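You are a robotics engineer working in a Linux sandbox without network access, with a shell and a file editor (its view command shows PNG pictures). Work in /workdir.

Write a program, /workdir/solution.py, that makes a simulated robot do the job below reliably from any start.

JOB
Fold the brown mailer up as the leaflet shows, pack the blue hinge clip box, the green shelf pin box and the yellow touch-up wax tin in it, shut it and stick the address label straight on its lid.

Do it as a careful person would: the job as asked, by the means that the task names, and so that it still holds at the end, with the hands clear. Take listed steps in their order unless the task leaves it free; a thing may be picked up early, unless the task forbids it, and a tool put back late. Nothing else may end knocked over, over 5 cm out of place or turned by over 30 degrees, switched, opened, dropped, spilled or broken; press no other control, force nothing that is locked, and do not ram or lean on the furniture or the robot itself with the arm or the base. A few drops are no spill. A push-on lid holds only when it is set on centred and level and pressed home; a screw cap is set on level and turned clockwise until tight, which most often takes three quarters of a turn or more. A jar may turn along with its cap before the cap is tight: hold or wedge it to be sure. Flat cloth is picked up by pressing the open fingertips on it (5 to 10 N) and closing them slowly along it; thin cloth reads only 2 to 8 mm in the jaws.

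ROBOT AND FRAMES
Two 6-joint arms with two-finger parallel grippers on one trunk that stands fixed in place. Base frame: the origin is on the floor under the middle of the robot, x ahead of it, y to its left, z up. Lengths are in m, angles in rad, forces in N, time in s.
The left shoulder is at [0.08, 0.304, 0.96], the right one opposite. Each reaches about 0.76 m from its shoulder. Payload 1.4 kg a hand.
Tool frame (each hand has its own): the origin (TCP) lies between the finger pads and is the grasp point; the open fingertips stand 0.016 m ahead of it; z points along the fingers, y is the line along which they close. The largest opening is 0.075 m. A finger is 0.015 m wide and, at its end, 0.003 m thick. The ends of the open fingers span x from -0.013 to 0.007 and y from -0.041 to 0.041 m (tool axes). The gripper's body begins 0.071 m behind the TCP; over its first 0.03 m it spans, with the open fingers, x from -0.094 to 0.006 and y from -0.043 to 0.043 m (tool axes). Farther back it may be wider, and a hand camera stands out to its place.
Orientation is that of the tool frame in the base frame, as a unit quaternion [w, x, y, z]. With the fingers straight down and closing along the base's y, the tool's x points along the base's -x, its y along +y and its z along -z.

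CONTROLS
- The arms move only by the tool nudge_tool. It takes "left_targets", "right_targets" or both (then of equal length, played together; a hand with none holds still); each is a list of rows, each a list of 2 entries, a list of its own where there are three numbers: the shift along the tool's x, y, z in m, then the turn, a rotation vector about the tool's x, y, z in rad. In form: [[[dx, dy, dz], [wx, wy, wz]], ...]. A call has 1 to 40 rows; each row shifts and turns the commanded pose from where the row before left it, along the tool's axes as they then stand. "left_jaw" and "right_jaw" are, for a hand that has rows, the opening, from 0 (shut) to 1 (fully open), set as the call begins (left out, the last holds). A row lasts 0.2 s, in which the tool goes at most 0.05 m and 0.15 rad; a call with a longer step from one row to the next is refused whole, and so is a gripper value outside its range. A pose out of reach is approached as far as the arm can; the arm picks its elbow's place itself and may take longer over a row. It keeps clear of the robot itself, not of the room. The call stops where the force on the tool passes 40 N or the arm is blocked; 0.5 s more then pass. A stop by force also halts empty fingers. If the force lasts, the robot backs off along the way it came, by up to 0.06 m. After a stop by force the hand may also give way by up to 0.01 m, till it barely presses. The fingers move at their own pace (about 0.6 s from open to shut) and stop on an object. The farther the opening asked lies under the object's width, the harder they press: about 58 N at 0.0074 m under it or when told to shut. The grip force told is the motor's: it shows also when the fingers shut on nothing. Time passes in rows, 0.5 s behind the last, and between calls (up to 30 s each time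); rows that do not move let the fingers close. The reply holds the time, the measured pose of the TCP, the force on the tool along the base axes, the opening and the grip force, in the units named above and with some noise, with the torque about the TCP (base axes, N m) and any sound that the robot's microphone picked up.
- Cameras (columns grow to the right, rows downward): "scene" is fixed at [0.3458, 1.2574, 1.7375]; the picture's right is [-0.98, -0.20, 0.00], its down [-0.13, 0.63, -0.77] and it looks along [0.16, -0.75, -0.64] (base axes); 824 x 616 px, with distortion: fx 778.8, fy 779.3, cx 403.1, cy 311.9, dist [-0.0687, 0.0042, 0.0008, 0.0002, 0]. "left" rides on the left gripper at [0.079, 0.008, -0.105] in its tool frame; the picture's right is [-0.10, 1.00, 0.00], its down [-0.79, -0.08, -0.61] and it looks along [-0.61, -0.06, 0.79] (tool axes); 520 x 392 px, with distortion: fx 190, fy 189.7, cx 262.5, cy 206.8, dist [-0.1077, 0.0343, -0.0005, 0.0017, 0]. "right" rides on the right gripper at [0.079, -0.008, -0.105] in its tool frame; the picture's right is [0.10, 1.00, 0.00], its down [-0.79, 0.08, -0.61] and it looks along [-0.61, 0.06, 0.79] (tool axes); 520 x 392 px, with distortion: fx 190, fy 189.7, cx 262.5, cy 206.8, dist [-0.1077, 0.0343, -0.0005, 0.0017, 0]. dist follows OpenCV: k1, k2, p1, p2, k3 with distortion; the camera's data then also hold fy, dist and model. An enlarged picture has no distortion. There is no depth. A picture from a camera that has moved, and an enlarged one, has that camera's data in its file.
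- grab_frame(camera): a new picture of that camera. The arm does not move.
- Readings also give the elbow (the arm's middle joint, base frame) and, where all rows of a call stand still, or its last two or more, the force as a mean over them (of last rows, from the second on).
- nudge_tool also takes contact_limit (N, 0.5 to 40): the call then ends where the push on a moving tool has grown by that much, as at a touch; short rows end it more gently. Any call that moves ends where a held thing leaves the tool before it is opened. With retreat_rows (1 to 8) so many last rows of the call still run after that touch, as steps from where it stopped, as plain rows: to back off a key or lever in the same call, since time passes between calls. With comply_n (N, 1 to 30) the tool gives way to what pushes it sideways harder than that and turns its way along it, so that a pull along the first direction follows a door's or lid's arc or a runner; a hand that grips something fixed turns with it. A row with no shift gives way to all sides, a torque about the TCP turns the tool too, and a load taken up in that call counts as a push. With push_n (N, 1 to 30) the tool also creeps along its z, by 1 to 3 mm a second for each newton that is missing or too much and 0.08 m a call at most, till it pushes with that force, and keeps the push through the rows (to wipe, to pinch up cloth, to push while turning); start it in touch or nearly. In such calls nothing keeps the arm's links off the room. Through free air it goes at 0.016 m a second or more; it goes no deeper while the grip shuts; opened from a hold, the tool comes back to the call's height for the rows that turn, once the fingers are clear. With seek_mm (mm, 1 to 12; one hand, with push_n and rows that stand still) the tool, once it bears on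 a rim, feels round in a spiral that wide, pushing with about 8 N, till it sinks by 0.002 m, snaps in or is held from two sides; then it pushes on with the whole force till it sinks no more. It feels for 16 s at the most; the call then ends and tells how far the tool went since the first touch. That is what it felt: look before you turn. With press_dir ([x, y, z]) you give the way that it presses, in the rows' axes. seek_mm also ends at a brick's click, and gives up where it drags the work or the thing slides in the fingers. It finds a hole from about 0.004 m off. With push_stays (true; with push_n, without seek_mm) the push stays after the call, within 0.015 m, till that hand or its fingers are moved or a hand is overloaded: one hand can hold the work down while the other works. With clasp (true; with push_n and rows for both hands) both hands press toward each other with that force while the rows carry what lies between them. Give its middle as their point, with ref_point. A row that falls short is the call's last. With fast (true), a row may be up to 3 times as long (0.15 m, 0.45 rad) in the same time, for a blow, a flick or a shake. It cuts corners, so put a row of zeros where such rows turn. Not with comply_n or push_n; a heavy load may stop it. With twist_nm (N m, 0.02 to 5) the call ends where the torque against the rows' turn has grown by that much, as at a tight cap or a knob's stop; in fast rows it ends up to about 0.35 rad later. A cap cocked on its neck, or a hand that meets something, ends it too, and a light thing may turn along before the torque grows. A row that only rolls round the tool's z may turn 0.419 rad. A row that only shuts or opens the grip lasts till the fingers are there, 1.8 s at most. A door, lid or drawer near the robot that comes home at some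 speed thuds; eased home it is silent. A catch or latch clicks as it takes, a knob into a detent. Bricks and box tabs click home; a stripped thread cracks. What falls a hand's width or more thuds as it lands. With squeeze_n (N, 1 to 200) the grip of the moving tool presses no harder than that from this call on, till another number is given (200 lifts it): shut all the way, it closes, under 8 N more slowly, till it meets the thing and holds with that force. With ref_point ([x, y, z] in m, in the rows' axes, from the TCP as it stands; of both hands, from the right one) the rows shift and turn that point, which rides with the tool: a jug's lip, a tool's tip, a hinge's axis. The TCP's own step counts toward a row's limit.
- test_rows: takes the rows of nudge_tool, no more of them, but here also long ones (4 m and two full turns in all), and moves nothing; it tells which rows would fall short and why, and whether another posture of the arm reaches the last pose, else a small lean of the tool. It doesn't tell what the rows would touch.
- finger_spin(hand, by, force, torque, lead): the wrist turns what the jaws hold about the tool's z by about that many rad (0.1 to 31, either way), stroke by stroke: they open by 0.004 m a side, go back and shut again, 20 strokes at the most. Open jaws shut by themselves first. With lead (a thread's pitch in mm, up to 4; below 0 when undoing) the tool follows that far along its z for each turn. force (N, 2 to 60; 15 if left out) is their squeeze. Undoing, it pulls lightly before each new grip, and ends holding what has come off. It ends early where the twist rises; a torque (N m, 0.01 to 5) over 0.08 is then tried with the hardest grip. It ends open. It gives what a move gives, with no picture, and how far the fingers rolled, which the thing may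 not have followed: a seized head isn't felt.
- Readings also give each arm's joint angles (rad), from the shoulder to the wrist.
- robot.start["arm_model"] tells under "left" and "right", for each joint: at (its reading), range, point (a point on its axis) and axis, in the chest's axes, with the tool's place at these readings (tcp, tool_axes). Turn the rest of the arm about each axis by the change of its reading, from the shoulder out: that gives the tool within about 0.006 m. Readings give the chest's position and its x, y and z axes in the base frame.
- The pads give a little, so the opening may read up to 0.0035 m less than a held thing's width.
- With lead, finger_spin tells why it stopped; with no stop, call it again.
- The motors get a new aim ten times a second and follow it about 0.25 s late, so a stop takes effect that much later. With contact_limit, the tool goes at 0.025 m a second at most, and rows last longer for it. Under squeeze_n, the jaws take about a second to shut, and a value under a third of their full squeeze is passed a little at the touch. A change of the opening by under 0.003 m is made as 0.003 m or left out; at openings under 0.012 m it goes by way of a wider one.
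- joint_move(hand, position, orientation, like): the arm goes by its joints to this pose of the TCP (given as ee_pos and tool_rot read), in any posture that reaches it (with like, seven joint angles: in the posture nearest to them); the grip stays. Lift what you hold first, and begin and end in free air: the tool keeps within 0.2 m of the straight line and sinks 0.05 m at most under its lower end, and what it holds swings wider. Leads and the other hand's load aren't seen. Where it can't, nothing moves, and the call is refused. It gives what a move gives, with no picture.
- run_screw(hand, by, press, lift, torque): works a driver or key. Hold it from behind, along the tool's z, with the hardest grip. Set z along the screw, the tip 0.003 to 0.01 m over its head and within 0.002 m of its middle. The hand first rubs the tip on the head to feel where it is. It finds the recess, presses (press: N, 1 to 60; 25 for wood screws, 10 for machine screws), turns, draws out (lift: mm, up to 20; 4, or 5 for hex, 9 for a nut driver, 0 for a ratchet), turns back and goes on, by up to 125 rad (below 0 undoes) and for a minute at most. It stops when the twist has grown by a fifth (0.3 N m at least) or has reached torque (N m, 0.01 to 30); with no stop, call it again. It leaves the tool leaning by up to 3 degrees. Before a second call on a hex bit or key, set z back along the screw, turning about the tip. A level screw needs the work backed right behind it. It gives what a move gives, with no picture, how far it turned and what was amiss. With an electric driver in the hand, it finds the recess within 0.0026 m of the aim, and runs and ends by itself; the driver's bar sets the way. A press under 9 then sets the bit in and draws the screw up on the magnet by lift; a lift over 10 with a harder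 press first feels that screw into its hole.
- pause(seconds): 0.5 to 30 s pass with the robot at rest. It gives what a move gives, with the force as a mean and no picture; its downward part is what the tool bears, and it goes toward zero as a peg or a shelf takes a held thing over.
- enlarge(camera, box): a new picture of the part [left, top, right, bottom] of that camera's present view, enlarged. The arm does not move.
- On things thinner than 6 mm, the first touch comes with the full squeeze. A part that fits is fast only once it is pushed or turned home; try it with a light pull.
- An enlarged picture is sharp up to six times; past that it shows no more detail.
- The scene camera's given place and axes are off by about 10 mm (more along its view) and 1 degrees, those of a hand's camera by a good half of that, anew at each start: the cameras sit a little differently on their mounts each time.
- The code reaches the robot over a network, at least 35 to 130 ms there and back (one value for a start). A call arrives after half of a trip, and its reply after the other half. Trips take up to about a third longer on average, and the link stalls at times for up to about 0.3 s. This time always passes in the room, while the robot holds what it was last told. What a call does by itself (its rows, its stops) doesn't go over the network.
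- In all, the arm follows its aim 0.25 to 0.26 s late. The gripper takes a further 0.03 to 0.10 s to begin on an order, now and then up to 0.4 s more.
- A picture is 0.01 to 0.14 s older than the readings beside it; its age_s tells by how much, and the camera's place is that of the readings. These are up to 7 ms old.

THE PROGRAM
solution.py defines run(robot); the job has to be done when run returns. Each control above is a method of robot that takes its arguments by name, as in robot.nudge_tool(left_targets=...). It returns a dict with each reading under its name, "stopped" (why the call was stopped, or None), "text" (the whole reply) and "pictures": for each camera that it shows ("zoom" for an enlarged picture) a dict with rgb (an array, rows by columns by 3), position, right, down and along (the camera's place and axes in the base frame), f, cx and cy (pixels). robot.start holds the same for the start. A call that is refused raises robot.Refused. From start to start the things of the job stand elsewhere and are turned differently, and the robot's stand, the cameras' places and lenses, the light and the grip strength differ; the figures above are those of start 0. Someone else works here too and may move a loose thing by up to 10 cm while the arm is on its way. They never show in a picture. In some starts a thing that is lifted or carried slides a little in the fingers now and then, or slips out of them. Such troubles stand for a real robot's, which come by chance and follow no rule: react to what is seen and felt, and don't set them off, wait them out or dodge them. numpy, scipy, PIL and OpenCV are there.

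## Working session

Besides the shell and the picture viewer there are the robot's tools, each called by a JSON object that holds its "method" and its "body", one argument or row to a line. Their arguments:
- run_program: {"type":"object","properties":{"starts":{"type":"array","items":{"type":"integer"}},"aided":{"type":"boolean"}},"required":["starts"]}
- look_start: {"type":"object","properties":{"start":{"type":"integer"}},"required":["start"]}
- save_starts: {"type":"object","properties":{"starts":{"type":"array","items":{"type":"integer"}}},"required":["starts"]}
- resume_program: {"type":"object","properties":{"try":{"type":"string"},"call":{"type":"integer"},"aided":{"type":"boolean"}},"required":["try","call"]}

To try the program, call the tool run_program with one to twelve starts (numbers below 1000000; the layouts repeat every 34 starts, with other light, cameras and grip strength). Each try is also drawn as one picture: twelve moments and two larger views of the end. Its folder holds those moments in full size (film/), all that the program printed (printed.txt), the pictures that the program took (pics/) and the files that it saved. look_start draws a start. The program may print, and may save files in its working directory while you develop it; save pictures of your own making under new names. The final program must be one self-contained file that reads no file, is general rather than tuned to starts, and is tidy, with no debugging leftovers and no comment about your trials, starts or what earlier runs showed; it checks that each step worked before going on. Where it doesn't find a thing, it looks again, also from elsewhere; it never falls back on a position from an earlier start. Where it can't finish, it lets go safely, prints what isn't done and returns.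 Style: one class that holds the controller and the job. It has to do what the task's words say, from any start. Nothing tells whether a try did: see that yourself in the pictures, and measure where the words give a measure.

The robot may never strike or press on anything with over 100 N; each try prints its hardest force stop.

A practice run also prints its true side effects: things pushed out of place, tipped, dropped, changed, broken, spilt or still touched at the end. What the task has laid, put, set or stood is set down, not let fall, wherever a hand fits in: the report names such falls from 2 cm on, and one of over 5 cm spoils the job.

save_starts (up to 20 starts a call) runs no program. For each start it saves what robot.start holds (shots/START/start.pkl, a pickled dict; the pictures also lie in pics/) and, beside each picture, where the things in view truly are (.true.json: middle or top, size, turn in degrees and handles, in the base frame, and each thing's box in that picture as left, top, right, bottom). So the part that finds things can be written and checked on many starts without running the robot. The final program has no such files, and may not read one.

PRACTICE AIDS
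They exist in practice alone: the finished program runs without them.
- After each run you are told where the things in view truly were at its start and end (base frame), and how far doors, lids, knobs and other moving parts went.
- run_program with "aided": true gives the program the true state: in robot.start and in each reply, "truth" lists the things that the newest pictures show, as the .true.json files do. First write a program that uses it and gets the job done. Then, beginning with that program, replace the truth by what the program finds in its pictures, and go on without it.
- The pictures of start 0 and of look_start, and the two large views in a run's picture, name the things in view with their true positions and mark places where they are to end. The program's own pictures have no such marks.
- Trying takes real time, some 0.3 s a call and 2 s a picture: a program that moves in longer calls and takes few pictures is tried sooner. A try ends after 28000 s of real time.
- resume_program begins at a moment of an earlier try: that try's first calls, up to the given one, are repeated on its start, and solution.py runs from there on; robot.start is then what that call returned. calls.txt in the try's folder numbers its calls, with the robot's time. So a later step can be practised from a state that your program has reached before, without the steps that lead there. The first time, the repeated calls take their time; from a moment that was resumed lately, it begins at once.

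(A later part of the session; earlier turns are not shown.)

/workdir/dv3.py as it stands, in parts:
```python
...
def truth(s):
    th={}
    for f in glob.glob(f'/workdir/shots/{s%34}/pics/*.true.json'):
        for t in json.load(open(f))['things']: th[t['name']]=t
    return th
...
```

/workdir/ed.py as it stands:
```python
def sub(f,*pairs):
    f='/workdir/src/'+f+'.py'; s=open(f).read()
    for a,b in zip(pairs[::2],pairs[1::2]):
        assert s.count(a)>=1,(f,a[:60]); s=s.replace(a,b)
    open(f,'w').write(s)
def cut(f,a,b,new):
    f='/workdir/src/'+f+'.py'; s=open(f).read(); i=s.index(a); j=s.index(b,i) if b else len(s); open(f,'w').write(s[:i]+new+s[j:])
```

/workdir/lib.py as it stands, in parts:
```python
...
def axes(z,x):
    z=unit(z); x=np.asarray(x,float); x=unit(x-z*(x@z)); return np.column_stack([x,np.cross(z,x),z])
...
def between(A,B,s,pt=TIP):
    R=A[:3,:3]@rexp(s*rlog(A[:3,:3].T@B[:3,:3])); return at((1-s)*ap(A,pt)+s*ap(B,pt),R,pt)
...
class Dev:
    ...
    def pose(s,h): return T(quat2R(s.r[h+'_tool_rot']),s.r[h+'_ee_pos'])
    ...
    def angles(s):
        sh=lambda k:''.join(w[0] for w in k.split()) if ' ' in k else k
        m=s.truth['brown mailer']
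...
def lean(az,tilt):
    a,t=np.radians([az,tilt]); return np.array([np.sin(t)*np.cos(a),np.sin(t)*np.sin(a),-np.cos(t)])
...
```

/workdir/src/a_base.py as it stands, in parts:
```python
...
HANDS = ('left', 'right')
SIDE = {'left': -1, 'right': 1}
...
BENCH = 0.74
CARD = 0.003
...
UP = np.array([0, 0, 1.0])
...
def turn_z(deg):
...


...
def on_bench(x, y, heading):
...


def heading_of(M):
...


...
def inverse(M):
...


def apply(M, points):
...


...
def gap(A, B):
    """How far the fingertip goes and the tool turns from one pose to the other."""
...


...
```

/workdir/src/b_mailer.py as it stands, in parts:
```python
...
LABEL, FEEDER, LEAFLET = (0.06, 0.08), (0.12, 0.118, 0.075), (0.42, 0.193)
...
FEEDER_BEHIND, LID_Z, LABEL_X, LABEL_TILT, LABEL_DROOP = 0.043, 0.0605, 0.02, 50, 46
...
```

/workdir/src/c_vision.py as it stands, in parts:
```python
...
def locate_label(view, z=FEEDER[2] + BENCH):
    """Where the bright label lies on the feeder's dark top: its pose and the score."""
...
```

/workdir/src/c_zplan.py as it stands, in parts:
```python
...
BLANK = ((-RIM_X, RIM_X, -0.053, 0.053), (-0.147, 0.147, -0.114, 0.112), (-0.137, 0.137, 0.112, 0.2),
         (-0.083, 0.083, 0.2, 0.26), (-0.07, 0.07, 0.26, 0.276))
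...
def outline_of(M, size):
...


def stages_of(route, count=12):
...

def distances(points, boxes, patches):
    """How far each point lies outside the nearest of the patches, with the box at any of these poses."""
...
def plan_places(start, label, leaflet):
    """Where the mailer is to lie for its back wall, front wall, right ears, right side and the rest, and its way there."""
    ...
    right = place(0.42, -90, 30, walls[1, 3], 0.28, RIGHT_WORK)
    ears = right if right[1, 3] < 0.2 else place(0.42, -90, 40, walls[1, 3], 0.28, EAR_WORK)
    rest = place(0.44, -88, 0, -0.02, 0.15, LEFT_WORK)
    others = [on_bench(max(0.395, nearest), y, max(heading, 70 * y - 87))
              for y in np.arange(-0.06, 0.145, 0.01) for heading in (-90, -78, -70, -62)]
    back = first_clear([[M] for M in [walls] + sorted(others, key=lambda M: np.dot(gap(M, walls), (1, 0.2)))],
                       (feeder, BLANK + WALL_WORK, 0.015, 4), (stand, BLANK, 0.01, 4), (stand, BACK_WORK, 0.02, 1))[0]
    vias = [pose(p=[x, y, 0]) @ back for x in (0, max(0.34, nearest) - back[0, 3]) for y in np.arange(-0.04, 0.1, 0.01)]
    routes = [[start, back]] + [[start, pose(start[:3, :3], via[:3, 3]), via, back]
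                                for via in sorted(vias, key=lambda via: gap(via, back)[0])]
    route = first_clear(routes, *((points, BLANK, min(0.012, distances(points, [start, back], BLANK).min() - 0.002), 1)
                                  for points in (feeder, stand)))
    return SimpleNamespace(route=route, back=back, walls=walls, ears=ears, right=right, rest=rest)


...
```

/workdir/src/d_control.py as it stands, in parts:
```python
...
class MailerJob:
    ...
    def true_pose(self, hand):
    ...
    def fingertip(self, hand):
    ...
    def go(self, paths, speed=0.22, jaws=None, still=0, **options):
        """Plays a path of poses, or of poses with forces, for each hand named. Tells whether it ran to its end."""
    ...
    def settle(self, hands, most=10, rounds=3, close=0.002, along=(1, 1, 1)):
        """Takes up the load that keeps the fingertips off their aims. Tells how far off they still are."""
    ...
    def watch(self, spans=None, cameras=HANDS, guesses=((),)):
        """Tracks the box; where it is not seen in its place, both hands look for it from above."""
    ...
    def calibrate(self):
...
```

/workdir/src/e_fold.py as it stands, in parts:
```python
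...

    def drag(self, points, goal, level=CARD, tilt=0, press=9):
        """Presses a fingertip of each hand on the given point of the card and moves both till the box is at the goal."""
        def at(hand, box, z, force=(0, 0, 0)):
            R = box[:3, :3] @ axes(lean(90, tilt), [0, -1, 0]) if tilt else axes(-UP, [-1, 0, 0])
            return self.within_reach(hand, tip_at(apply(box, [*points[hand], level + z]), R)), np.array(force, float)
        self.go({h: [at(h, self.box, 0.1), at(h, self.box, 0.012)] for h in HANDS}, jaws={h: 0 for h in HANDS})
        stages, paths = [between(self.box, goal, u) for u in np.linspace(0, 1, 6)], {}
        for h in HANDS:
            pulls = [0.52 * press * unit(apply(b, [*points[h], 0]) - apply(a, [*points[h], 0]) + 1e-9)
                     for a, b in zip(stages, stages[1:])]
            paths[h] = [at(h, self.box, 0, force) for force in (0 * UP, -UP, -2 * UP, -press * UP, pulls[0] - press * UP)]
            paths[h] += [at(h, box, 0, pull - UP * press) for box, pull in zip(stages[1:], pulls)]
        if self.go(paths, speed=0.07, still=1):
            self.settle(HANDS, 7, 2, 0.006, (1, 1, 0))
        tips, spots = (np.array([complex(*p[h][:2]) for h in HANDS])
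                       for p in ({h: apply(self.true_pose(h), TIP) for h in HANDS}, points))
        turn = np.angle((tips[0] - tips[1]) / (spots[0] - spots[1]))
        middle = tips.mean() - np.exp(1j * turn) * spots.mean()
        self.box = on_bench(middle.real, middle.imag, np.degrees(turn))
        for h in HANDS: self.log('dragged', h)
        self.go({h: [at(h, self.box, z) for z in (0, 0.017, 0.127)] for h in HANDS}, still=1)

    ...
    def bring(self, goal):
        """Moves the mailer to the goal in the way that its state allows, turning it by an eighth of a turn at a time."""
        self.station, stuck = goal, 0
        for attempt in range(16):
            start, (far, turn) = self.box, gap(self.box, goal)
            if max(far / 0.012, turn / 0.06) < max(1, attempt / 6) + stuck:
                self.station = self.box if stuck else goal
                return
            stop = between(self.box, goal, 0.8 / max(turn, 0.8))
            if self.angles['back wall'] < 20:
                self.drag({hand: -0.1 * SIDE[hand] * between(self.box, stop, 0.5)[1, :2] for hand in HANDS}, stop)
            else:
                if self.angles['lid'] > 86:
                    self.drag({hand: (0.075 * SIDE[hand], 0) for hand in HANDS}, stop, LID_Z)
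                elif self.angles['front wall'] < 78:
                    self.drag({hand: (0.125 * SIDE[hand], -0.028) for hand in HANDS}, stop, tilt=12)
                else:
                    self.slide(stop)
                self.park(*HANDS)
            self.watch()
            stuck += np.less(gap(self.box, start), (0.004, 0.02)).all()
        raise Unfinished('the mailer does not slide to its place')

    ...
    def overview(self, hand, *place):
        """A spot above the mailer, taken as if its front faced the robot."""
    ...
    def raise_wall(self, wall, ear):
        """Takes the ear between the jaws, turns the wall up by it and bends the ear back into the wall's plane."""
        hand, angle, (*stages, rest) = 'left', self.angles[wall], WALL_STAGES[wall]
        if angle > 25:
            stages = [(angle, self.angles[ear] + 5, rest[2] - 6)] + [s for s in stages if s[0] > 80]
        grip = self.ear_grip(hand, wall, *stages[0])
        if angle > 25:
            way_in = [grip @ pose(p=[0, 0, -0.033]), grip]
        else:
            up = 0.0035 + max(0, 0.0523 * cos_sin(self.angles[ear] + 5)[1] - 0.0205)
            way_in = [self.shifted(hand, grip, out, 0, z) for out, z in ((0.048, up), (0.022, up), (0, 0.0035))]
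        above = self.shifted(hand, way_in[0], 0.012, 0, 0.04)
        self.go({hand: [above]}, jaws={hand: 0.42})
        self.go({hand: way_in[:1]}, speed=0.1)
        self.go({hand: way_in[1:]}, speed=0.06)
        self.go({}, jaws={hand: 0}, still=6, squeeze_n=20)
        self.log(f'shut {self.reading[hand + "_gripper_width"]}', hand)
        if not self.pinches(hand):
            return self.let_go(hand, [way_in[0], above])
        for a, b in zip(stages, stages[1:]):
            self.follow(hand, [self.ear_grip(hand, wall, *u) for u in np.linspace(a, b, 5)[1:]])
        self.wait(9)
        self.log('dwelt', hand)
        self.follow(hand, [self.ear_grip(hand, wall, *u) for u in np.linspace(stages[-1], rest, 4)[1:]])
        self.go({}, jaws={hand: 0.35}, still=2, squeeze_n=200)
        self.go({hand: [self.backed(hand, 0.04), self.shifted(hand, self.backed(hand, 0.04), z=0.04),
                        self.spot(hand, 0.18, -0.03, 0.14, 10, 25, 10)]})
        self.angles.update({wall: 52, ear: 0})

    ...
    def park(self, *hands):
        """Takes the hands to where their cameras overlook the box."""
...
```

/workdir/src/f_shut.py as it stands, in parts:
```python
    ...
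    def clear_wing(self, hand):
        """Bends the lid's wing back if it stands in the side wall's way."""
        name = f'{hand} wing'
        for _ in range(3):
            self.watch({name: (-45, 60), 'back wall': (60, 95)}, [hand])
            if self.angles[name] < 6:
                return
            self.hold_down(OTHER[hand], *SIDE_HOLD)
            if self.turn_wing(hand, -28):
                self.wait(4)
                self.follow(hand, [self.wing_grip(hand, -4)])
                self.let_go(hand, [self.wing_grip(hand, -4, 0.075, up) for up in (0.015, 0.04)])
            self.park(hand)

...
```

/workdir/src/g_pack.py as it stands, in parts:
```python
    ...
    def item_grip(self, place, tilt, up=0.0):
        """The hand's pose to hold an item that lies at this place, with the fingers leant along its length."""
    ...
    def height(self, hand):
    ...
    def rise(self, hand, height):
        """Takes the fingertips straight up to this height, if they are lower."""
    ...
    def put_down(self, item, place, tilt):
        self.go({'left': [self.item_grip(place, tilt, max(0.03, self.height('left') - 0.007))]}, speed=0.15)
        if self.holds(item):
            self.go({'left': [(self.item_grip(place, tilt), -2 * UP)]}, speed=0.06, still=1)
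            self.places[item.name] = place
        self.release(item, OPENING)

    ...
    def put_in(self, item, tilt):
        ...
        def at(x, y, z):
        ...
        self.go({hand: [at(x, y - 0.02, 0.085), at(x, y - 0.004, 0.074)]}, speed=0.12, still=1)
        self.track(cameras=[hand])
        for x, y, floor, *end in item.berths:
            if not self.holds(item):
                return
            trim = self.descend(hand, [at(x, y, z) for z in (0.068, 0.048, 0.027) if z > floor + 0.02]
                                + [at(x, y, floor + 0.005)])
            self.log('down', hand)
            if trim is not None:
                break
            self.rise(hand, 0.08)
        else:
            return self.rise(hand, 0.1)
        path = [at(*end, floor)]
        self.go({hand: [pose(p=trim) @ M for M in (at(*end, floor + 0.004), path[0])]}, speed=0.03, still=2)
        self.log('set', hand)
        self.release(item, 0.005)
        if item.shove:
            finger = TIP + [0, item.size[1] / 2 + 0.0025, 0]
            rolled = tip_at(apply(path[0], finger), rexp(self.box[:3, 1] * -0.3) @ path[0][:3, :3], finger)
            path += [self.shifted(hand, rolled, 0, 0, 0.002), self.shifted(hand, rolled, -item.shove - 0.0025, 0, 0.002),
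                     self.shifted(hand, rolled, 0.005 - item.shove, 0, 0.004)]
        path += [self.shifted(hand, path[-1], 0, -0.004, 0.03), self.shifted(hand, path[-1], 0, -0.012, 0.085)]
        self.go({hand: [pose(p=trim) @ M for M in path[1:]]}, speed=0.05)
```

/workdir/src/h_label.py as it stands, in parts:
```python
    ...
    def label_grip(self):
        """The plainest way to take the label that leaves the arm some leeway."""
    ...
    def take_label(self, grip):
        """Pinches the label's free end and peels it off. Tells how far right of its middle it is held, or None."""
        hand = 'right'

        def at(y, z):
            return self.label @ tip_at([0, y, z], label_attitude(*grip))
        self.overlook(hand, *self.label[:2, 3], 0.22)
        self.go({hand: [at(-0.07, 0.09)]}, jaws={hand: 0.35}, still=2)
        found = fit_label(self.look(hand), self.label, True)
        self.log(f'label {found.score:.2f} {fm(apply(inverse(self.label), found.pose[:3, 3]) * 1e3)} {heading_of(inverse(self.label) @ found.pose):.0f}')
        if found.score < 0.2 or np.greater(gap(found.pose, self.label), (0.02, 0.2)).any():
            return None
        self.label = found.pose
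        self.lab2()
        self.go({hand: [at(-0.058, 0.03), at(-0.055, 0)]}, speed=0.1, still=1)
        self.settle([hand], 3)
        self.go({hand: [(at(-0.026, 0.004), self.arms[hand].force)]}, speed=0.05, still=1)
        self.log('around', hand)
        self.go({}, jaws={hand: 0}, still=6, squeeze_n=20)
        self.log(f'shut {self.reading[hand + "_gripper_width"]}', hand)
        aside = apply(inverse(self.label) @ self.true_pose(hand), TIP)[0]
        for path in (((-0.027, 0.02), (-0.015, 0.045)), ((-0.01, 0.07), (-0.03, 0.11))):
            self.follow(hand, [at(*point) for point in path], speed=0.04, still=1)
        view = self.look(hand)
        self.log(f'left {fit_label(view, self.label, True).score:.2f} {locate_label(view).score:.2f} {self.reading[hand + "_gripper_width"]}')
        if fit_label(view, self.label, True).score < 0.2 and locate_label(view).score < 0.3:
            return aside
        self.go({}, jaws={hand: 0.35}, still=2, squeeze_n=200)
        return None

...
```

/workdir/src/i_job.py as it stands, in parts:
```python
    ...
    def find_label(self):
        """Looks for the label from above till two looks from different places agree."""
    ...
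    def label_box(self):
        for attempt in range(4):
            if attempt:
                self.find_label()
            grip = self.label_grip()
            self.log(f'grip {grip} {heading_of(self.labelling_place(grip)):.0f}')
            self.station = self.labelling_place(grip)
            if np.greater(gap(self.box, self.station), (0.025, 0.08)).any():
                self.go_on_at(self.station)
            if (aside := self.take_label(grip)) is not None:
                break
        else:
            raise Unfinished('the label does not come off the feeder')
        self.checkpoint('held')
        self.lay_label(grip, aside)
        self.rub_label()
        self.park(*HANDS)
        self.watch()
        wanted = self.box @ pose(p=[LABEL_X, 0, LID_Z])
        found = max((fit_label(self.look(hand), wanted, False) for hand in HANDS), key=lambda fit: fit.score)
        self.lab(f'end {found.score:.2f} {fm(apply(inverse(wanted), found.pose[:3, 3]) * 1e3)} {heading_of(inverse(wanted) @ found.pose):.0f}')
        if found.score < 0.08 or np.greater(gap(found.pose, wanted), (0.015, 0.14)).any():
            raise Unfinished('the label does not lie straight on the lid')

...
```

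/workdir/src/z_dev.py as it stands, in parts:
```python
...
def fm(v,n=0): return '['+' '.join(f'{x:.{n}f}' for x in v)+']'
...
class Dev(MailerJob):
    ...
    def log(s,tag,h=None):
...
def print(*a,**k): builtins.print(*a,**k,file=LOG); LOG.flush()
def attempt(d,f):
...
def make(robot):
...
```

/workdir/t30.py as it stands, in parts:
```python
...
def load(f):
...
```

```bash
cd /workdir && awk '/== sides/{p=1} /== shut/{p=0} p' runs/093_start19/log.txt | grep -v "^     off" | cut -c1-170 | head -100; grep -h "inbox" runs/09[23]_*/log.txt | awk '{print}' | grep -E "inbox \[-?[0-9]{1,2} -?[0-9]{1,2} " | sed -E 's/^[0-9]+ (\w+) .*(tilt[0-9]+).*inbox/\1 \2/' | sort | uniq | awk '{printf "%s; ", $0}'
```

```text
== sides call 369 t=687
372 blue true [463 550 749] 34 tilt0 err [-27 19] 1 inbox [-508 3 9] -56 
374 blue true [463 550 749] 34 tilt0 err [-30 15] 1 inbox [-508 3 9] -56 
376 blue true [463 550 749] 34 tilt0 err [-29 16] 0 inbox [-508 3 9] -56 
381 around l tip[-515 9 8] err[-0 -2 1] F[-0 0 -0] f4  dbox[12 15 -2]
382 width 0.0512 l tip[-516 9 7] err[-1 -2 0] F[1 -1 1] f5  dbox[12 15 -2]
386 track 0.73 n618  |  dbox[12 18 -1]
388 track 0.70 n310  |  dbox[14 18 -2]
398 down l tip[27 4 13] err[-4 -6 -6] F[0 -0 1] f4  dbox[14 18 -2]
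399 set l tip[31 10 10] err[-4 -5 -6] F[0 -0 1] f4  dbox[14 18 -2]
403 track 0.62 n271  |  dbox[9 13 -1]
403 inside 0.78   dbox[9 13 -1]
403 blue true [457 3 752] -3 tilt0 err [-23 563] 38 inbox [38 -3 12] 87 
406 green true [358 614 748] 137 tilt0 err [-31 16] -88 inbox [-573 -102 8] 47 
408 green true [358 614 748] 137 tilt0 err [-33 14] -89 inbox [-573 -102 8] 47 
410 green true [358 614 748] 137 tilt0 err [-28 18] -88 inbox [-573 -102 8] 47 
415 around l tip[-587 -104 10] err[2 -5 4] F[-6 6 -9] f13  dbox[9 13 -1]
416 width 0.063 l tip[-591 -101 10] err[-2 -2 5] F[-4 4 -7] f7  dbox[9 13 -1]
420 track 0.72 n565  |  dbox[13 18 -1]
422 track 0.67 n281  |  dbox[16 19 -2]
429 down l tip[-25 23 15] err[-2 -2 -3] F[0 0 -1] f2  dbox[16 19 -2]
430 set l tip[-25 39 11] err[-3 -1 -2] F[0 0 -1] f4  dbox[16 19 -2]
434 track 0.62 n264  |  dbox[9 13 -1]
434 inside 0.85   dbox[9 13 -1]
434 green true [476 68 751] 89 tilt0 err [-146 564] -40 inbox [-27 16 11] -1 
437 yellow true [554 484 748] 42 tilt0 err [-22 21] -22 inbox [-443 94 8] -48 
439 yellow true [554 484 748] 42 tilt0 err [-27 20] -44 inbox [-443 94 8] -48 
441 yellow true [554 484 748] 42 tilt0 err [-28 20] -30 inbox [-443 94 8] -48 
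447 around l tip[-454 88 6] err[-1 -4 -1] F[1 -1 1] f5  dbox[9 13 -1]
448 width 0.047 l tip[-453 89 7] err[-0 -3 -1] F[1 -1 2] f3  dbox[9 13 -1]
452 track 0.72 n633  |  dbox[12 17 -2]
454 track 0.69 n288  |  dbox[15 18 -2]
464 down l tip[-25 -17 17] err[1 1 6] F[1 2 -4] f6  dbox[15 18 -2]
465 set l tip[-26 -16 16] err[1 -3 11] F[2 4 -7] f11  dbox[15 18 -2]
469 track 0.62 n272  |  dbox[9 13 -1]
469 inside 0.83   dbox[9 13 -1]
469 yellow true [438 69 760] 21 tilt24 err [88 435] -9 inbox [-28 -22 20] -69 
== packed call 469 t=824
472 track 0.75 n539 lw:-20 rw:-0 lid:-0 |  dbox[11 14 -2]
479 pinched l tip[-110 61 118] err[-0 -5 -2] F[-1 -0 1] f15 lw=-8 dbox[11 15 -2]
480 turned l tip[-87 28 119] err[-1 -6 -2] F[0 2 -2] f13 lw=91 dbox[11 15 -2]
485 settled l tip[-39 51 123] err[3 1 1] F[0 -1 1] f14 bw=87 lw=165 lid=-6 dbox[12 16 -2]
486 dwelt l tip[-39 51 123] err[3 1 1] F[0 -1 1] f14  dbox[12 16 -2]
490 track 0.74 n191 lw:96 lid:-2 | bw=89 lw=98 lid=-1 dbox[12 15 -1]
496 track 0.77 n521 lw:98 rw:1 lid:-2 |  dbox[12 13 -1]
503 pinched r tip[108 57 114] err[-3 -1 -6] F[2 -1 2] f14 rw=2 dbox[12 17 -1]
504 turned r tip[84 31 115] err[-2 -4 -6] F[1 -1 1] f15 rw=90 dbox[12 17 -1]
509 settled r tip[42 50 121] err[0 -0 -0] F[-0 -0 0] f14 lid=-5 rw=149 dbox[11 18 -1]
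510 dwelt r tip[42 50 121] err[1 -1 -1] F[-0 -0 0] f15  dbox[11 18 -1]
514 track 0.76 n231 rw:79 lid:-1 | lid=-1 rw=86 dbox[9 18 0]
520 settled r tip[42 51 122] err[0 1 0] F[0 1 0] f14 lid=-5 rw=148 dbox[9 18 0]
521 dwelt r tip[43 51 122] err[1 1 -0] F[0 0 1] f14  dbox[9 18 0]
525 track 0.75 n238 rw:82 lid:-0 | lid=-1 rw=90 dbox[9 18 0]
531 settled r tip[43 52 122] err[1 1 0] F[0 0 1] f15 lid=-5 rw=149 dbox[9 18 0]
532 dwelt r tip[43 52 122] err[1 2 0] F[0 0 1] f15  dbox[9 18 0]
536 track 0.76 n239 rw:85 lid:0 | lid=-1 rw=92 dbox[10 18 0]
542 settled r tip[44 50 121] err[2 -0 -1] F[0 1 0] f15 lid=-5 rw=148 dbox[10 18 0]
543 dwelt r tip[44 51 121] err[2 0 -1] F[0 1 0] f14  dbox[10 18 0]
547 track 0.76 n236 rw:87 lid:-0 | lid=-1 rw=94 dbox[10 18 0]
553 track 0.78 n527 lw:97 rw:93 lid:-0 |  dbox[13 13 -1]
== wings call 554 t=1027
562 pinched r tip[22 58 198] err[-3 -2 -4] F[1 -0 1] f15 tf=12 dbox[13 18 -1]
563 turned r tip[26 28 176] err[1 2 -2] F[1 -1 1] f14 lid=2 tf=73 dbox[12 18 -1]
565 leant r tip[28 0 174] err[3 4 -2] F[1 -4 1] f16 lid=13 tf=59 dbox[12 18 -1] tilt1
566 opened r tip[25 -5 169] err[-0 3 3] F[1 -2 -1] f14 lid=12 dbox[12 18 -1]
567 push 90 r tip[24 -7 158] err[-1 5 9] F[-1 2 -7] f15 tf=79 dbox[12 18 -1]
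568 push 105 r tip[25 -8 134] err[-0 1 -6] F[1 0 -5] f15 lid=15 tf=114 dbox[12 18 -1]
572 track 0.74 n214 tf:68 lid:3 | bw=91 lid=1 tf=67 dbox[9 17 1]
578 track 0.76 n482 lid:4 |  dbox[12 14 -2]
== flaps call 578 t=1080
582 sink 3.0 -0 w0.0502 r tip[25 34 156] err[-0 -1 -1] F[0 0 -3] f5 lid=5 tf=113 dbox[12 14 -2]
583 sink 2.7 10 w0.0368 r tip[22 25 156] err[-3 6 12] F[-1 0 -5] f8 lid=8 tf=115 dbox[12 14 -2]
584 sink 3.4 7 w0.0362 r tip[23 21 151] err[-2 2 8] F[0 -0 -4] f6 lid=10 tf=117 dbox[12 14 -2]
585 sink 4.1 6 w0.0362 r tip[23 20 150] err[-2 1 7] F[0 -0 -4] f5  dbox[12 14 -2]
586 sink 4.8 6 w0.0362 r tip[22 19 149] err[-3 0 6] F[1 0 -4] f6  dbox[12 14 -2]
587 sink 5.5 3 w0.0362 r tip[24 19 146] err[-1 -0 3] F[1 0 -4] f5 tf=120 dbox[12 14 -2]
588 moved 5.5 1.8 [-3 4] w0.0358 r tip[23 8 131] err[-2 5 -1] F[0 0 -5] f8 lid=21 tf=130 dbox[12 14 -2]
589 moved 5.0 1.9 [-2 10] w0.0356 r tip[24 -3 120] err[-1 9 5] F[-0 1 -5] f6 lid=32 dbox[12 14 -2]
590 moved 4.7 3.0 [-3 7] w0.0402 r tip[25 -15 103] err[0 6 4] F[0 1 -5] f5 lid=44 tf=128 dbox[12 15 -2]
591 moved 4.3 3.6 [-2 -4] w0.0402 r tip[27 -27 75] err[2 1 -5] F[0 1 -4] f5 lid=68 tf=120 dbox[12 16 -1]
592 over r tip[27 -31 75] err[2 -5 -4] F[0 -1 -1] f5 lid=73 tf=107 dbox[12 16 -1]
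593 in r tip[23 -33 80] err[-2 5 1] F[0 -2 -1] f5 lid=68 tf=103 dbox[12 16 -1]
595 down r tip[23 -39 66] err[-2 4 7] F[-1 0 -16] f18 lid=84 tf=95 dbox[13 14 -2]
601 recog 0.78 n475 lid:87 tf:87 |  dbox[11 15 -2]
604 in r tip[29 -48 67] err[4 -10 -12] F[1 -1 0] f4  dbox[11 15 -2]
606 down r tip[28 -43 68] err[3 -0 9] F[-3 2 -19] f21 bw=89 lid=86 tf=93 dbox[11 16 -2]
612 recog 0.78 n472 lid:86 tf:102 |  dbox[11 15 -1]
615 in r tip[28 -49 67] err[3 -11 -12] F[0 -0 -1] f4  dbox[11 15 -1]
617 down r tip[27 -45 68] err[2 -2 9] F[-2 2 -18] f21  dbox[11 15 -1]
623 recog 0.78 n472 lid:87 tf:86 |  dbox[11 14 -1]
626 in r tip[29 -50 66] err[4 -12 -13] F[1 -1 1] f4  dbox[11 14 -1]
628 down r tip[29 -50 59] err[4 -7 -1] F[-1 1 -16] f19 bw=91 lid=92 tf=88 dbox[11 14 -1]
634 recog 0.73 n512 lid:89 tf:87 |  dbox[12 18 -1]
blue tilt0 [36 1 12] -90 ; blue tilt0 [36 3 12] -90 ; blue tilt0 [36 3 12] 89 ; blue tilt0 [36 9 12] -90 ; blue tilt0 [37 2 12] 88 ; blue tilt0 [38 -3 12] 87 ; blue tilt0 [38 2 12] 89 ; blue tilt0 [38 4 12] 89 ; blue tilt0 [39 2 12] 89 ; blue tilt0 [40 3 12] 89 ; blue tilt0 [40 4 12] 88 ; blue tilt0 [40 6 12] -90 ; green tilt0 [-26 25 11] 0 ; green tilt0 [-26 32 11] 0 ; green tilt0 [-27 16 11] -1 ; green tilt0 [-27 27 11] 1 ; green tilt0 [-27 30 11] -1 ; green tilt0 [-27 31 11] 0 ; green tilt0 [-28 28 11] 0 ; green tilt0 [-28 29 11] -1 ; green tilt0 [-28 30 11] 0 ; green tilt0 [-28 33 11] 0 ; green tilt0 [-29 27 11] 1 ; green tilt0 [-29 32 11] 1 ; yellow tilt0 [-27 -17 11] 8 ; yellow tilt0 [-27 -19 11] 23 ; yellow tilt0 [-27 -20 11] 1 ; yellow tilt0 [-28 -19 11] -28 ; yellow tilt0 [-29 -21 11] 81 ; yellow tilt0 [-29 -24 11] -85 ; yellow tilt0 [-30 -16 11] 10 ; yellow tilt0 [-30 -20 11] 59 ; yellow tilt0 [-30 -20 11] 85 ; yellow tilt0 [-30 -21 11] -40 ; yellow tilt0 [-31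 -19 11] -85 ; yellow tilt24 [-28 -22 20] -69 ; 
```

```bash
cd /workdir && grep -h " set l" runs/09[0-3]_*/log.txt | sed -E 's/.*tip(\[[^]]*\]) err(\[[^]]*\]) F(\[[^]]*\]).*/\1\2\3/' | awk '{printf "%s; ", $0}'; echo; grep -n "def plan_places" -A3 src/c_zplan.py; ls t2*.py t1*.py; cat e3.py
```

```text
[34 12 12][0 -1 0][0 1 -1]; [-23 40 12][1 -1 3][0 2 -1]; [-27 -15 12][-1 -4 2][0 1 -1]; [34 11 12][-2 -2 -1][-0 -0 1]; [-23 41 12][-1 -0 1][0 1 -0]; [-26 -12 11][-3 -3 -1][-0 -0 2]; [32 11 12][-4 -3 -3][-0 -0 1]; [-24 40 12][-2 -1 0][-0 -0 -0]; [-27 -14 11][-3 -4 -1][-0 -0 1]; [33 10 10][-2 -2 -5][0 -0 1]; [-22 41 12][-0 -1 -2][0 0 -0]; [-27 -14 9][-3 -4 -4][-0 0 1]; [31 9 13][-4 -4 -0][0 1 0]; [-25 40 11][-2 -1 -1][0 0 1]; [-29 -13 9][-3 -5 -2][-0 -0 2]; [31 10 10][-4 -5 -6][0 -0 1]; [-25 39 11][-3 -1 -2][0 0 -1]; [-26 -16 16][1 -3 11][2 4 -7]; [31 10 11][-2 -3 -4][-0 -0 1]; [-25 40 13][1 1 1][0 1 -1]; [-29 -15 9][-3 -5 -2][0 0 1]; [34 12 14][3 -1 2][0 1 -1]; [-23 42 15][3 -0 3][0 1 -0]; [-27 -14 12][-0 -3 1][-0 0 0]; [32 10 13][-3 -4 -0][0 1 -0]; [-25 39 11][-2 -4 -1][0 1 -0]; [-25 -15 11][-2 -5 1][0 0 0]; [36 13 15][3 -7 0][0 1 -2]; [-25 40 11][0 -7 -2][0 2 -3]; [-25 -13 16][2 -10 3][-0 1 -1]; [33 9 13][-2 -4 0][0 1 -1]; [-24 41 13][0 -0 0][-0 -0 1]; [-26 -14 12][-1 -3 1][-0 1 -0]; [31 8 10][-3 -5 -5][0 0 1]; [-24 40 9][0 -2 -4][-0 -0 1]; [-28 -14 9][-2 -3 -4][-0 -0 1]; 
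34:def plan_places(start, label, leaflet):
35-    """Where the mailer is to lie for its back wall, front wall, right ears, right side and the rest, and its way there."""
36-    feeder = np.r_[outline_of(label @ pose(p=[0, FEEDER_BEHIND, 0]), FEEDER), outline_of(label, LABEL)]
37-    stand, nearest = outline_of(leaflet, LEAFLET), min(start[0, 3] - 0.04, leaflet[0, 3] - 0.36)
t1.py
t10.py
t11.py
t12.py
t13.py
t14.py
t15.py
t16.py
t17.py
t18.py
t19.py
t2.py
t20.py
t21.py
t22.py
t23.py
t24.py
def run(robot):
    global DRAW_ATTITUDES
    d=make(robot)
    def f():
        global DRAW_ATTITUDES
        d.calibrate(); d.make_room()
        far=sorted(ITEMS,key=lambda i:-np.linalg.norm(d.places[i.name][:2,3]-[.06,.3]))
        for item,tilt in zip(far,(65,50)):
            DRAW_ATTITUDES=((tilt,85),(tilt,-85))
            d.overlook('left',*d.places[item.name][:2,3]); d.refind(item)
            old=d.free_spots
            d.free_spots=lambda it,t:[s for s in old(it,t) if np.linalg.norm(s-d.places[it.name][:3,3])>0.06]
            d.draw(item); print('goal',fm(d.places[item.name][:2,3]*1e3)); d.log('drawn','left')
            d.free_spots=old
            d.rise('left',0.09); d.refind(item)
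    attempt(d,f)
```

```bash
cd /workdir && cp -r src src_bak_1900 && python3 - <<'E'
from ed import *
sub('h_label',
"""        self.go({hand: [at(-0.07, 0.09)]}, jaws={hand: 0.35}, still=2)""","""        self.go({hand: [at(-0.07, 0.09)]}, jaws={hand: 0.45}, still=2)""",
"""        self.go({hand: [at(-0.058, 0.03), at(-0.055, 0)]}, speed=0.1, still=1)
        self.settle([hand], 3)
        self.go({hand: [(at(-0.026, 0.004), self.arms[hand].force)]}, speed=0.05, still=1)
""","""        self.go({hand: [at(-0.062, 0.03), at(-0.06, 0.002)]}, speed=0.1, still=1)
        self.settle([hand], 3)
        for y, z in ((-0.036, -0.001), (-0.026, 0.002)):
            self.go({hand: [(at(y, z), self.arms[hand].force)]}, speed=0.05, still=1)
            self.settle([hand], 3, 1, 0.003, (0, 0, 1))
""",
"""score < 0.2 and locate_label(view).score < 0.3:""","""score < 0.3 and locate_label(view).score < 0.6:""",
"""        self.go({}, jaws={hand: 0.35}, still=2, squeeze_n=200)
        return None""","""        self.go({}, jaws={hand: 0.45}, still=2, squeeze_n=200)
        return None""")
sub('i_job',"""        for attempt in range(4):
            if attempt:
                self.find_label()""","""        for attempt in range(6):
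            if attempt:
                self.find_label()""")
sub('f_shut',"""            self.watch({name: (-45, 60), 'back wall': (60, 95)}, [hand])
            if self.angles[name] < 6:""","""            self.watch({name: (-45, 60), 'back wall': (60, 95)})
            if self.angles[name] < 8:""",
"""for up in (0.015, 0.04)])
            self.park(hand)""","""for up in (0.015, 0.04)])
            self.park(*HANDS)""")
sub('e_fold',"""    def drag(self, points, goal, level=CARD, tilt=0, press=9):""","""    def drag(self, points, goal, level=CARD, tilt=0, splay=0, press=9):""",
"""if tilt else axes(-UP, [-1, 0, 0])""","""if tilt else axes(lean(90 * SIDE[hand], splay), [-1, 0, 0])""",
"""for hand in HANDS}, stop, LID_Z)""","""for hand in HANDS}, stop, LID_Z, splay=14)""")
sub('g_pack',"""            self.go({'left': [(self.item_grip(place, tilt), -2 * UP)]}, speed=0.06, still=1)""",
"""            self.go({'left': [self.item_grip(place, tilt, 0.012)]}, speed=0.08)
            self.go({'left': [(self.item_grip(place, tilt), -2 * UP)]}, speed=0.02, still=1)""",
"""            if trim is not None:
                break
            self.rise(hand, 0.08)
        else:
            return self.rise(hand, 0.1)
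        path = [at(*end, floor)]
        self.go({hand: [pose(p=trim) @ M for M in (at(*end, floor + 0.004), path[0])]}, speed=0.03, still=2)
        self.log('set', hand)
""","""            if trim is not None:
                self.go({hand: [pose(p=trim) @ at(*end, floor + z) for z in (0.004, 0)]}, speed=0.03, still=2)
                self.log('set', hand)
                if self.fingertip(hand)[2] - BENCH < self.height(hand) + 0.007:
                    break
            self.rise(hand, 0.08)
        else:
            return self.rise(hand, 0.1)
        path = [at(*end, floor)]
""")
sub('c_zplan',"""    routes = [[start, back]] + [[start, pose(start[:3, :3], via[:3, 3]), via, back]
                                for via in sorted(vias, key=lambda via: gap(via, back)[0])]
""","""    shifts = sorted(((x, y, 0) for x in (0, -0.02, -0.04) for y in np.arange(-0.04, 0.07, 0.01)), key=np.linalg.norm)
    halfway = [pose(p=shift) @ between(start, back, u) for shift in shifts for u in (0.5, 0.75)]
    routes = [[start, back]] + [[start, via, back] for via in halfway if via[0, 3] > nearest] + [
        [start, pose(start[:3, :3], via[:3, 3]), via, back] for via in sorted(vias, key=lambda via: gap(via, back)[0])]
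""")
E
python3 - <<'E'
import json,glob
t=json.load(open(glob.glob('/workdir/shots/21/pics/*scene*.true.json')[0])); 
for x in (t if isinstance(t,list) else t.get('things',t)): print(str(x)[:230])
E
```

```text
{'name': 'brown mailer', 'centre': [0.324, -0.024, 0.741], 'size': [0.196, 0.111, 0.003], 'yaw': -124.0, 'tilt': 0, 'foot_top_z': [0.74, 0.743], 'box': [448, 319, 521, 378]}
{'name': 'blue hinge clip box', 'centre': [0.302, 0.427, 0.749], 'size': [0.09, 0.052, 0.018], 'yaw': 74.0, 'tilt': 0, 'foot_top_z': [0.74, 0.758], 'box': [302, 497, 380, 567]}
{'name': 'brown mailer inside', 'top': [0.328, -0.026, 0.743], 'size': [0.152, 0.084], 'yaw': -124.0}
{'name': 'green shelf pin box', 'centre': [0.47, 0.329, 0.748], 'size': [0.064, 0.044, 0.016], 'yaw': -39.0, 'tilt': 0, 'foot_top_z': [0.74, 0.756], 'box': [292, 400, 325, 443]}
{'name': 'yellow touch-up wax tin', 'centre': [0.341, 0.206, 0.748], 'size': [0.048, 0.048, 0.016], 'yaw': 45.0, 'tilt': 0, 'foot_top_z': [0.74, 0.756], 'box': [407, 400, 438, 430]}
{'name': 'address label', 'centre': [0.37, -0.344, 0.815], 'size': [0.06, 0.08, 0.0], 'yaw': -74.0, 'tilt': 0, 'foot_top_z': [0.815, 0.816]}
{'name': 'brown mailer left inner wall', 'centre': [0.432, 0.136, 0.741], 'handles': [[0.444, 0.154, 0.741]], 'moves': 'turns', 'axis': [0.83, -0.56, 0.0], 'pivot': [0.416, 0.112, 0.741], 'now': 0.0, 'shut_open': [90.0, 0.0], 'box
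{'name': 'brown mailer left front ear', 'centre': [0.321, 0.121, 0.741], 'handles': [[0.335, 0.135, 0.741]], 'moves': 'turns', 'axis': [0.83, -0.56, 0.0], 'pivot': [0.306, 0.102, 0.741], 'now': -0.0, 'shut_open': [90.0, 0.0], 'box
{'name': 'brown mailer left wall top', 'centre': [0.414, 0.109, 0.741], 'moves': 'turns', 'axis': [0.83, -0.56, 0.0], 'pivot': [0.412, 0.106, 0.741], 'now': 0.0, 'shut_open': [90.0, 0.0], 'box': [414, 340, 436, 385]}
{'name': 'brown mailer right outer wall', 'centre': [0.253, -0.131, 0.741], 'moves': 'turns', 'axis': [-0.83, 0.56, 0.0], 'pivot': [0.27, -0.106, 0.741], 'now': -0.0, 'shut_open': [90.0, 0.0], 'box': [590, 325, 604, 351]}
{'name': 'brown mailer right front ear', 'centre': [0.188, -0.077, 0.741], 'handles': [[0.181, -0.095, 0.741]], 'moves': 'turns', 'axis': [-0.83, 0.56, 0.0], 'pivot': [0.2, -0.055, 0.741], 'now': -0.0, 'shut_open': [90.0, 0.0], 'b
{'name': 'brown mailer right wall top', 'centre': [0.235, -0.158, 0.741], 'moves': 'turns', 'axis': [-0.83, 0.56, 0.0], 'pivot': [0.237, -0.155, 0.741], 'now': 0.0, 'shut_open': [90.0, 0.0], 'box': [590, 320, 606, 344]}
{'name': 'brown mailer left outer wall', 'centre': [0.395, 0.082, 0.741], 'moves': 'turns', 'axis': [0.83, -0.56, 0.0], 'pivot': [0.379, 0.057, 0.741], 'now': -0.0, 'shut_open': [90.0, 0.0], 'box': [416, 332, 471, 386]}
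{'name': 'brown mailer front wall', 'centre': [0.254, 0.023, 0.741], 'moves': 'turns', 'axis': [0.56, 0.83, 0.0], 'pivot': [0.278, 0.007, 0.741], 'now': 0.0, 'shut_open': [90.0, 0.0], 'box': [472, 365, 525, 404]}
{'name': 'brown mailer right back ear', 'centre': [0.327, -0.17, 0.741], 'handles': [[0.314, -0.184, 0.741]], 'moves': 'turns', 'axis': [-0.83, 0.56, 0.0], 'pivot': [0.343, -0.151, 0.741], 'now': 0.0, 'shut_open': [90.0, 0.0]}
{'name': 'brown mailer right inner wall', 'centre': [0.217, -0.185, 0.741], 'handles': [[0.205, -0.202, 0.741]], 'moves': 'turns', 'axis': [-0.83, 0.56, 0.0], 'pivot': [0.233, -0.161, 0.741], 'now': 0.0, 'shut_open': [90.0, 0.0], 
```

```bash
cd /workdir && grep -l plan_places t*.py dry*.py; cat > t31.py <<'E'
import sys,glob,json,re,time
exec(''.join(open(f).read() for f in sorted(glob.glob('src/[a-c]_*.py'))))
for s in range(34):
    T={}
    for f in glob.glob(f'shots/{s}/pics/*.true.json'):
        t=json.load(open(f))
        for x in (t if isinstance(t,list) else t.get('things',t)): T[x['name']]=x
    lf=[k for k in T if 'leaf' in k or 'sheet' in k]
    if s==0: print(lf,[k for k in T if 'brown' not in k])
    if not lf or 'address label' not in T: print(s,'missing'); continue
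    m,l,f=T['brown mailer'],T['address label'],T[lf[0]]
    start=on_bench(*m['centre'][:2],m['yaw']); label=pose(turn_z(l['yaw']),l['centre']); leaflet=on_bench(*f['centre'][:2],f['yaw'])
    t0=time.time(); p=plan_places(start,label,leaflet)
    feeder = np.r_[outline_of(label @ pose(p=[0, FEEDER_BEHIND, 0]), FEEDER), outline_of(label, LABEL)]; stand=outline_of(leaflet,LEAFLET)
    print(s,f'{time.time()-t0:.1f}s',[ (round(M[0,3]*1e3),round(M[1,3]*1e3),round(heading_of(M))) for M in p.route],[round(1e3*distances(q,stages_of(p.route,30),BLANK).min()) for q in (feeder,stand)],[round(1e3*distances(q,[start,p.back],BLANK).min()) for q in (feeder,stand)])
E
python3 t31.py
```

```text
t13.py
t19.py
t21.py
t9.py
[] ['blue hinge clip box', 'green shelf pin box', 'yellow touch-up wax tin', 'address label', 'label feeder']
0 missing
1 missing
2 missing
3 missing
4 missing
5 missing
6 missing
7 missing
8 missing
9 missing
10 missing
11 missing
12 missing
13 missing
14 missing
15 missing
16 missing
17 missing
18 missing
19 missing
20 missing
21 missing
22 missing
23 missing
24 missing
25 missing
26 missing
27 missing
28 missing
29 missing
30 missing
31 missing
32 missing
33 missing
```

```bash
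cd /workdir && cat t21.py | head -30; ls *.pkl *.json 2>/dev/null
```

```text
exec(open('dry2.py').read().split("if __name__=='__main__' and")[0])
import t19,sys
from multiprocessing import Pool
def one(s):
    T=t19.truth(s); b=T['brown mailer']; l=T['address label']; L=on_bench(*t19.R[s]); B=on_bench(*b['centre'][:2],b['yaw']); lab=pose(turn_z(l['yaw']),l['centre'])
    p=plan_places(B,lab,L); D=Whole(*p.rest[:2,3],-88,SHUT); D.plan=p; D.label=lab; D.leaf=L; D.feeder=lab@pose(p=[0,FEEDER_BEHIND,-0.075]); D.panels=False
    g=D.label_grip(); D.box=D.labelling_place(g); D.home()
    n=[0]
    def fl(*a): n[0]+=1; return SimpleNamespace(score=0.5 if n[0]==1 else 0,pose=lab)
    globals()['fit_label']=fl; globals()['locate_label']=lambda v:SimpleNamespace(score=0)
    D.take_label(g); D.lay_label(g); D.rub_label(); D.park(*HANDS)
    return f"{s} {g} y{p.rest[1,3]:.2f} h{heading_of(D.box):.0f} "+' ; '.join(t+' '+' '.join(f'{k}={v*1e3:.0f}' for k,v in w.items() if 'fin-feeder' not in k) for t,w in D.W.items() if any('fin-feeder' not in k for k in w))
with Pool(2) as P:
    for o in P.imap(one,list(map(int,sys.argv[1:])) or range(34)): print(o,flush=True)
keep2.pkl
leaf.pkl
reach.pkl
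```

```bash
cd /workdir && cat > t31.py <<'E'
import sys,glob,json,re,time,t19
exec(''.join(open(f).read() for f in sorted(glob.glob('src/[a-c]_*.py'))))
for s in range(34):
    T=t19.truth(s); m,l=T['brown mailer'],T['address label']
    start=on_bench(*m['centre'][:2],m['yaw']); label=pose(turn_z(l['yaw']),l['centre']); leaflet=on_bench(*t19.R[s])
    t0=time.time(); p=plan_places(start,label,leaflet)
    feeder = np.r_[outline_of(label @ pose(p=[0, FEEDER_BEHIND, 0]), FEEDER), outline_of(label, LABEL)]; stand=outline_of(leaflet,LEAFLET)
    print(s,f'{time.time()-t0:.1f}s',[ (round(M[0,3]*1e3),round(M[1,3]*1e3),round(heading_of(M))) for M in p.route],[round(1e3*distances(q,stages_of(p.route,30),BLANK).min()) for q in (feeder,stand)],[round(1e3*distances(q,[start,p.back],BLANK).min()) for q in (feeder,stand)])
E
python3 t31.py
```

```text
0 0.3s [(454, 119, -80), (415, 130, -78)] [6, 69] [6, 69]
1 0.4s [(353, 119, -93), (415, 30, -85)] [23, 61] [23, 61]
2 0.4s [(440, 25, -105), (397, 32, -92), (395, 80, -78)] [-12, -4] [-12, -2]
3 0.3s [(424, 2, -120), (419, 26, -102), (415, 30, -85)] [13, 27] [22, 27]
4 0.2s [(456, 28, -124), (416, -20, -88)] [63, 79] [63, 87]
5 0.3s [(487, -29, -89), (447, -20, -88)] [69, 58] [69, 58]
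6 0.3s [(449, 90, -118), (415, 50, -84)] [18, 43] [18, 61]
7 0.4s [(380, 152, -106), (368, 126, -88), (395, 100, -70)] [19, 3] [19, 3]
8 0.3s [(434, 33, -84), (415, -10, -88)] [21, 102] [21, 102]
9 0.3s [(447, 55, 44), (423, 139, -47), (415, 140, -77)] [15, 72] [19, 84]
10 0.4s [(470, 67, 32), (389, 59, -54), (415, 70, -82)] [15, 15] [19, 22]
11 0.3s [(442, 117, -107), (415, 80, -81)] [25, 96] [25, 96]
12 0.3s [(423, 19, -101), (383, -10, -101), (383, -10, -62), (395, -20, -62)] [10, 9] [17, 10]
13 0.3s [(468, 19, -135), (428, 0, -87)] [7, 34] [9, 41]
14 0.3s [(446, 123, -95), (415, 60, -83)] [16, 98] [16, 98]
15 0.4s [(391, 137, -76), (415, 50, -84)] [24, -1] [24, -1]
16 0.4s [(331, 23, -93), (415, 40, -84)] [16, 17] [20, 17]
17 0.4s [(371, 103, -131), (369, 56, -91), (395, 40, -78)] [9, -3] [9, -1]
18 0.3s [(453, 106, -80), (415, 70, -82)] [20, 93] [20, 93]
19 0.4s [(402, 119, -117), (412, 100, -90), (415, 80, -81)] [13, 37] [16, 37]
20 0.4s [(338, 79, -58), (361, 30, -67), (395, 40, -70)] [29, 7] [29, 8]
21 0.4s [(324, -24, -124), (395, -30, -78)] [13, 12] [14, 12]
22 0.3s [(444, 111, -75), (415, 100, -80)] [22, 48] [22, 48]
23 0.3s [(416, 94, -120), (415, 60, -83)] [15, 23] [15, 25]
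24 0.3s [(443, 5, -82), (415, -20, -88)] [60, 68] [60, 68]
25 0.4s [(411, 0, -70), (393, 0, -79), (415, -20, -88)] [14, 25] [14, 25]
26 0.3s [(457, 189, -105), (417, -10, -88)] [24, 78] [24, 78]
27 0.4s [(376, -8, -115), (385, -39, -92), (395, -50, -70)] [23, 10] [23, 10]
28 0.4s [(401, -54, -101), (415, -20, -88)] [45, 33] [45, 33]
29 0.2s [(465, 16, -99), (425, -20, -88)] [46, 57] [46, 57]
30 0.4s [(384, 5, -91), (415, -20, -88)] [20, 89] [20, 89]
31 0.3s [(483, 141, -88), (443, 70, -82)] [15, 37] [15, 37]
32 0.3s [(418, -9, -96), (415, -20, -88)] [48, 60] [48, 60]
33 0.4s [(408, 162, -57), (415, 140, -77)] [19, 50] [19, 52]
```

```bash
cd /workdir && cat > e4.py <<'E'
def run(robot):
    d=make(robot)
    def f():
        d.calibrate(); d.go({'left':[d.overview('left',0.3,-0.03,0.2,20,22,30)]})
        for k in range(3):
            d.find_label(); g=d.label_grip(); print('grip',g)
            a=d.take_label(g); t=d.truth['address label']
            print('RESULT',k,a,fm(apply(inverse(d.true_pose('right')),t['centre'])*1e3),t['tilt'],t['n']==d.n)
            if a is not None: break
    attempt(d,f)
E
./mk e4.py
```

```text
(no output)
```

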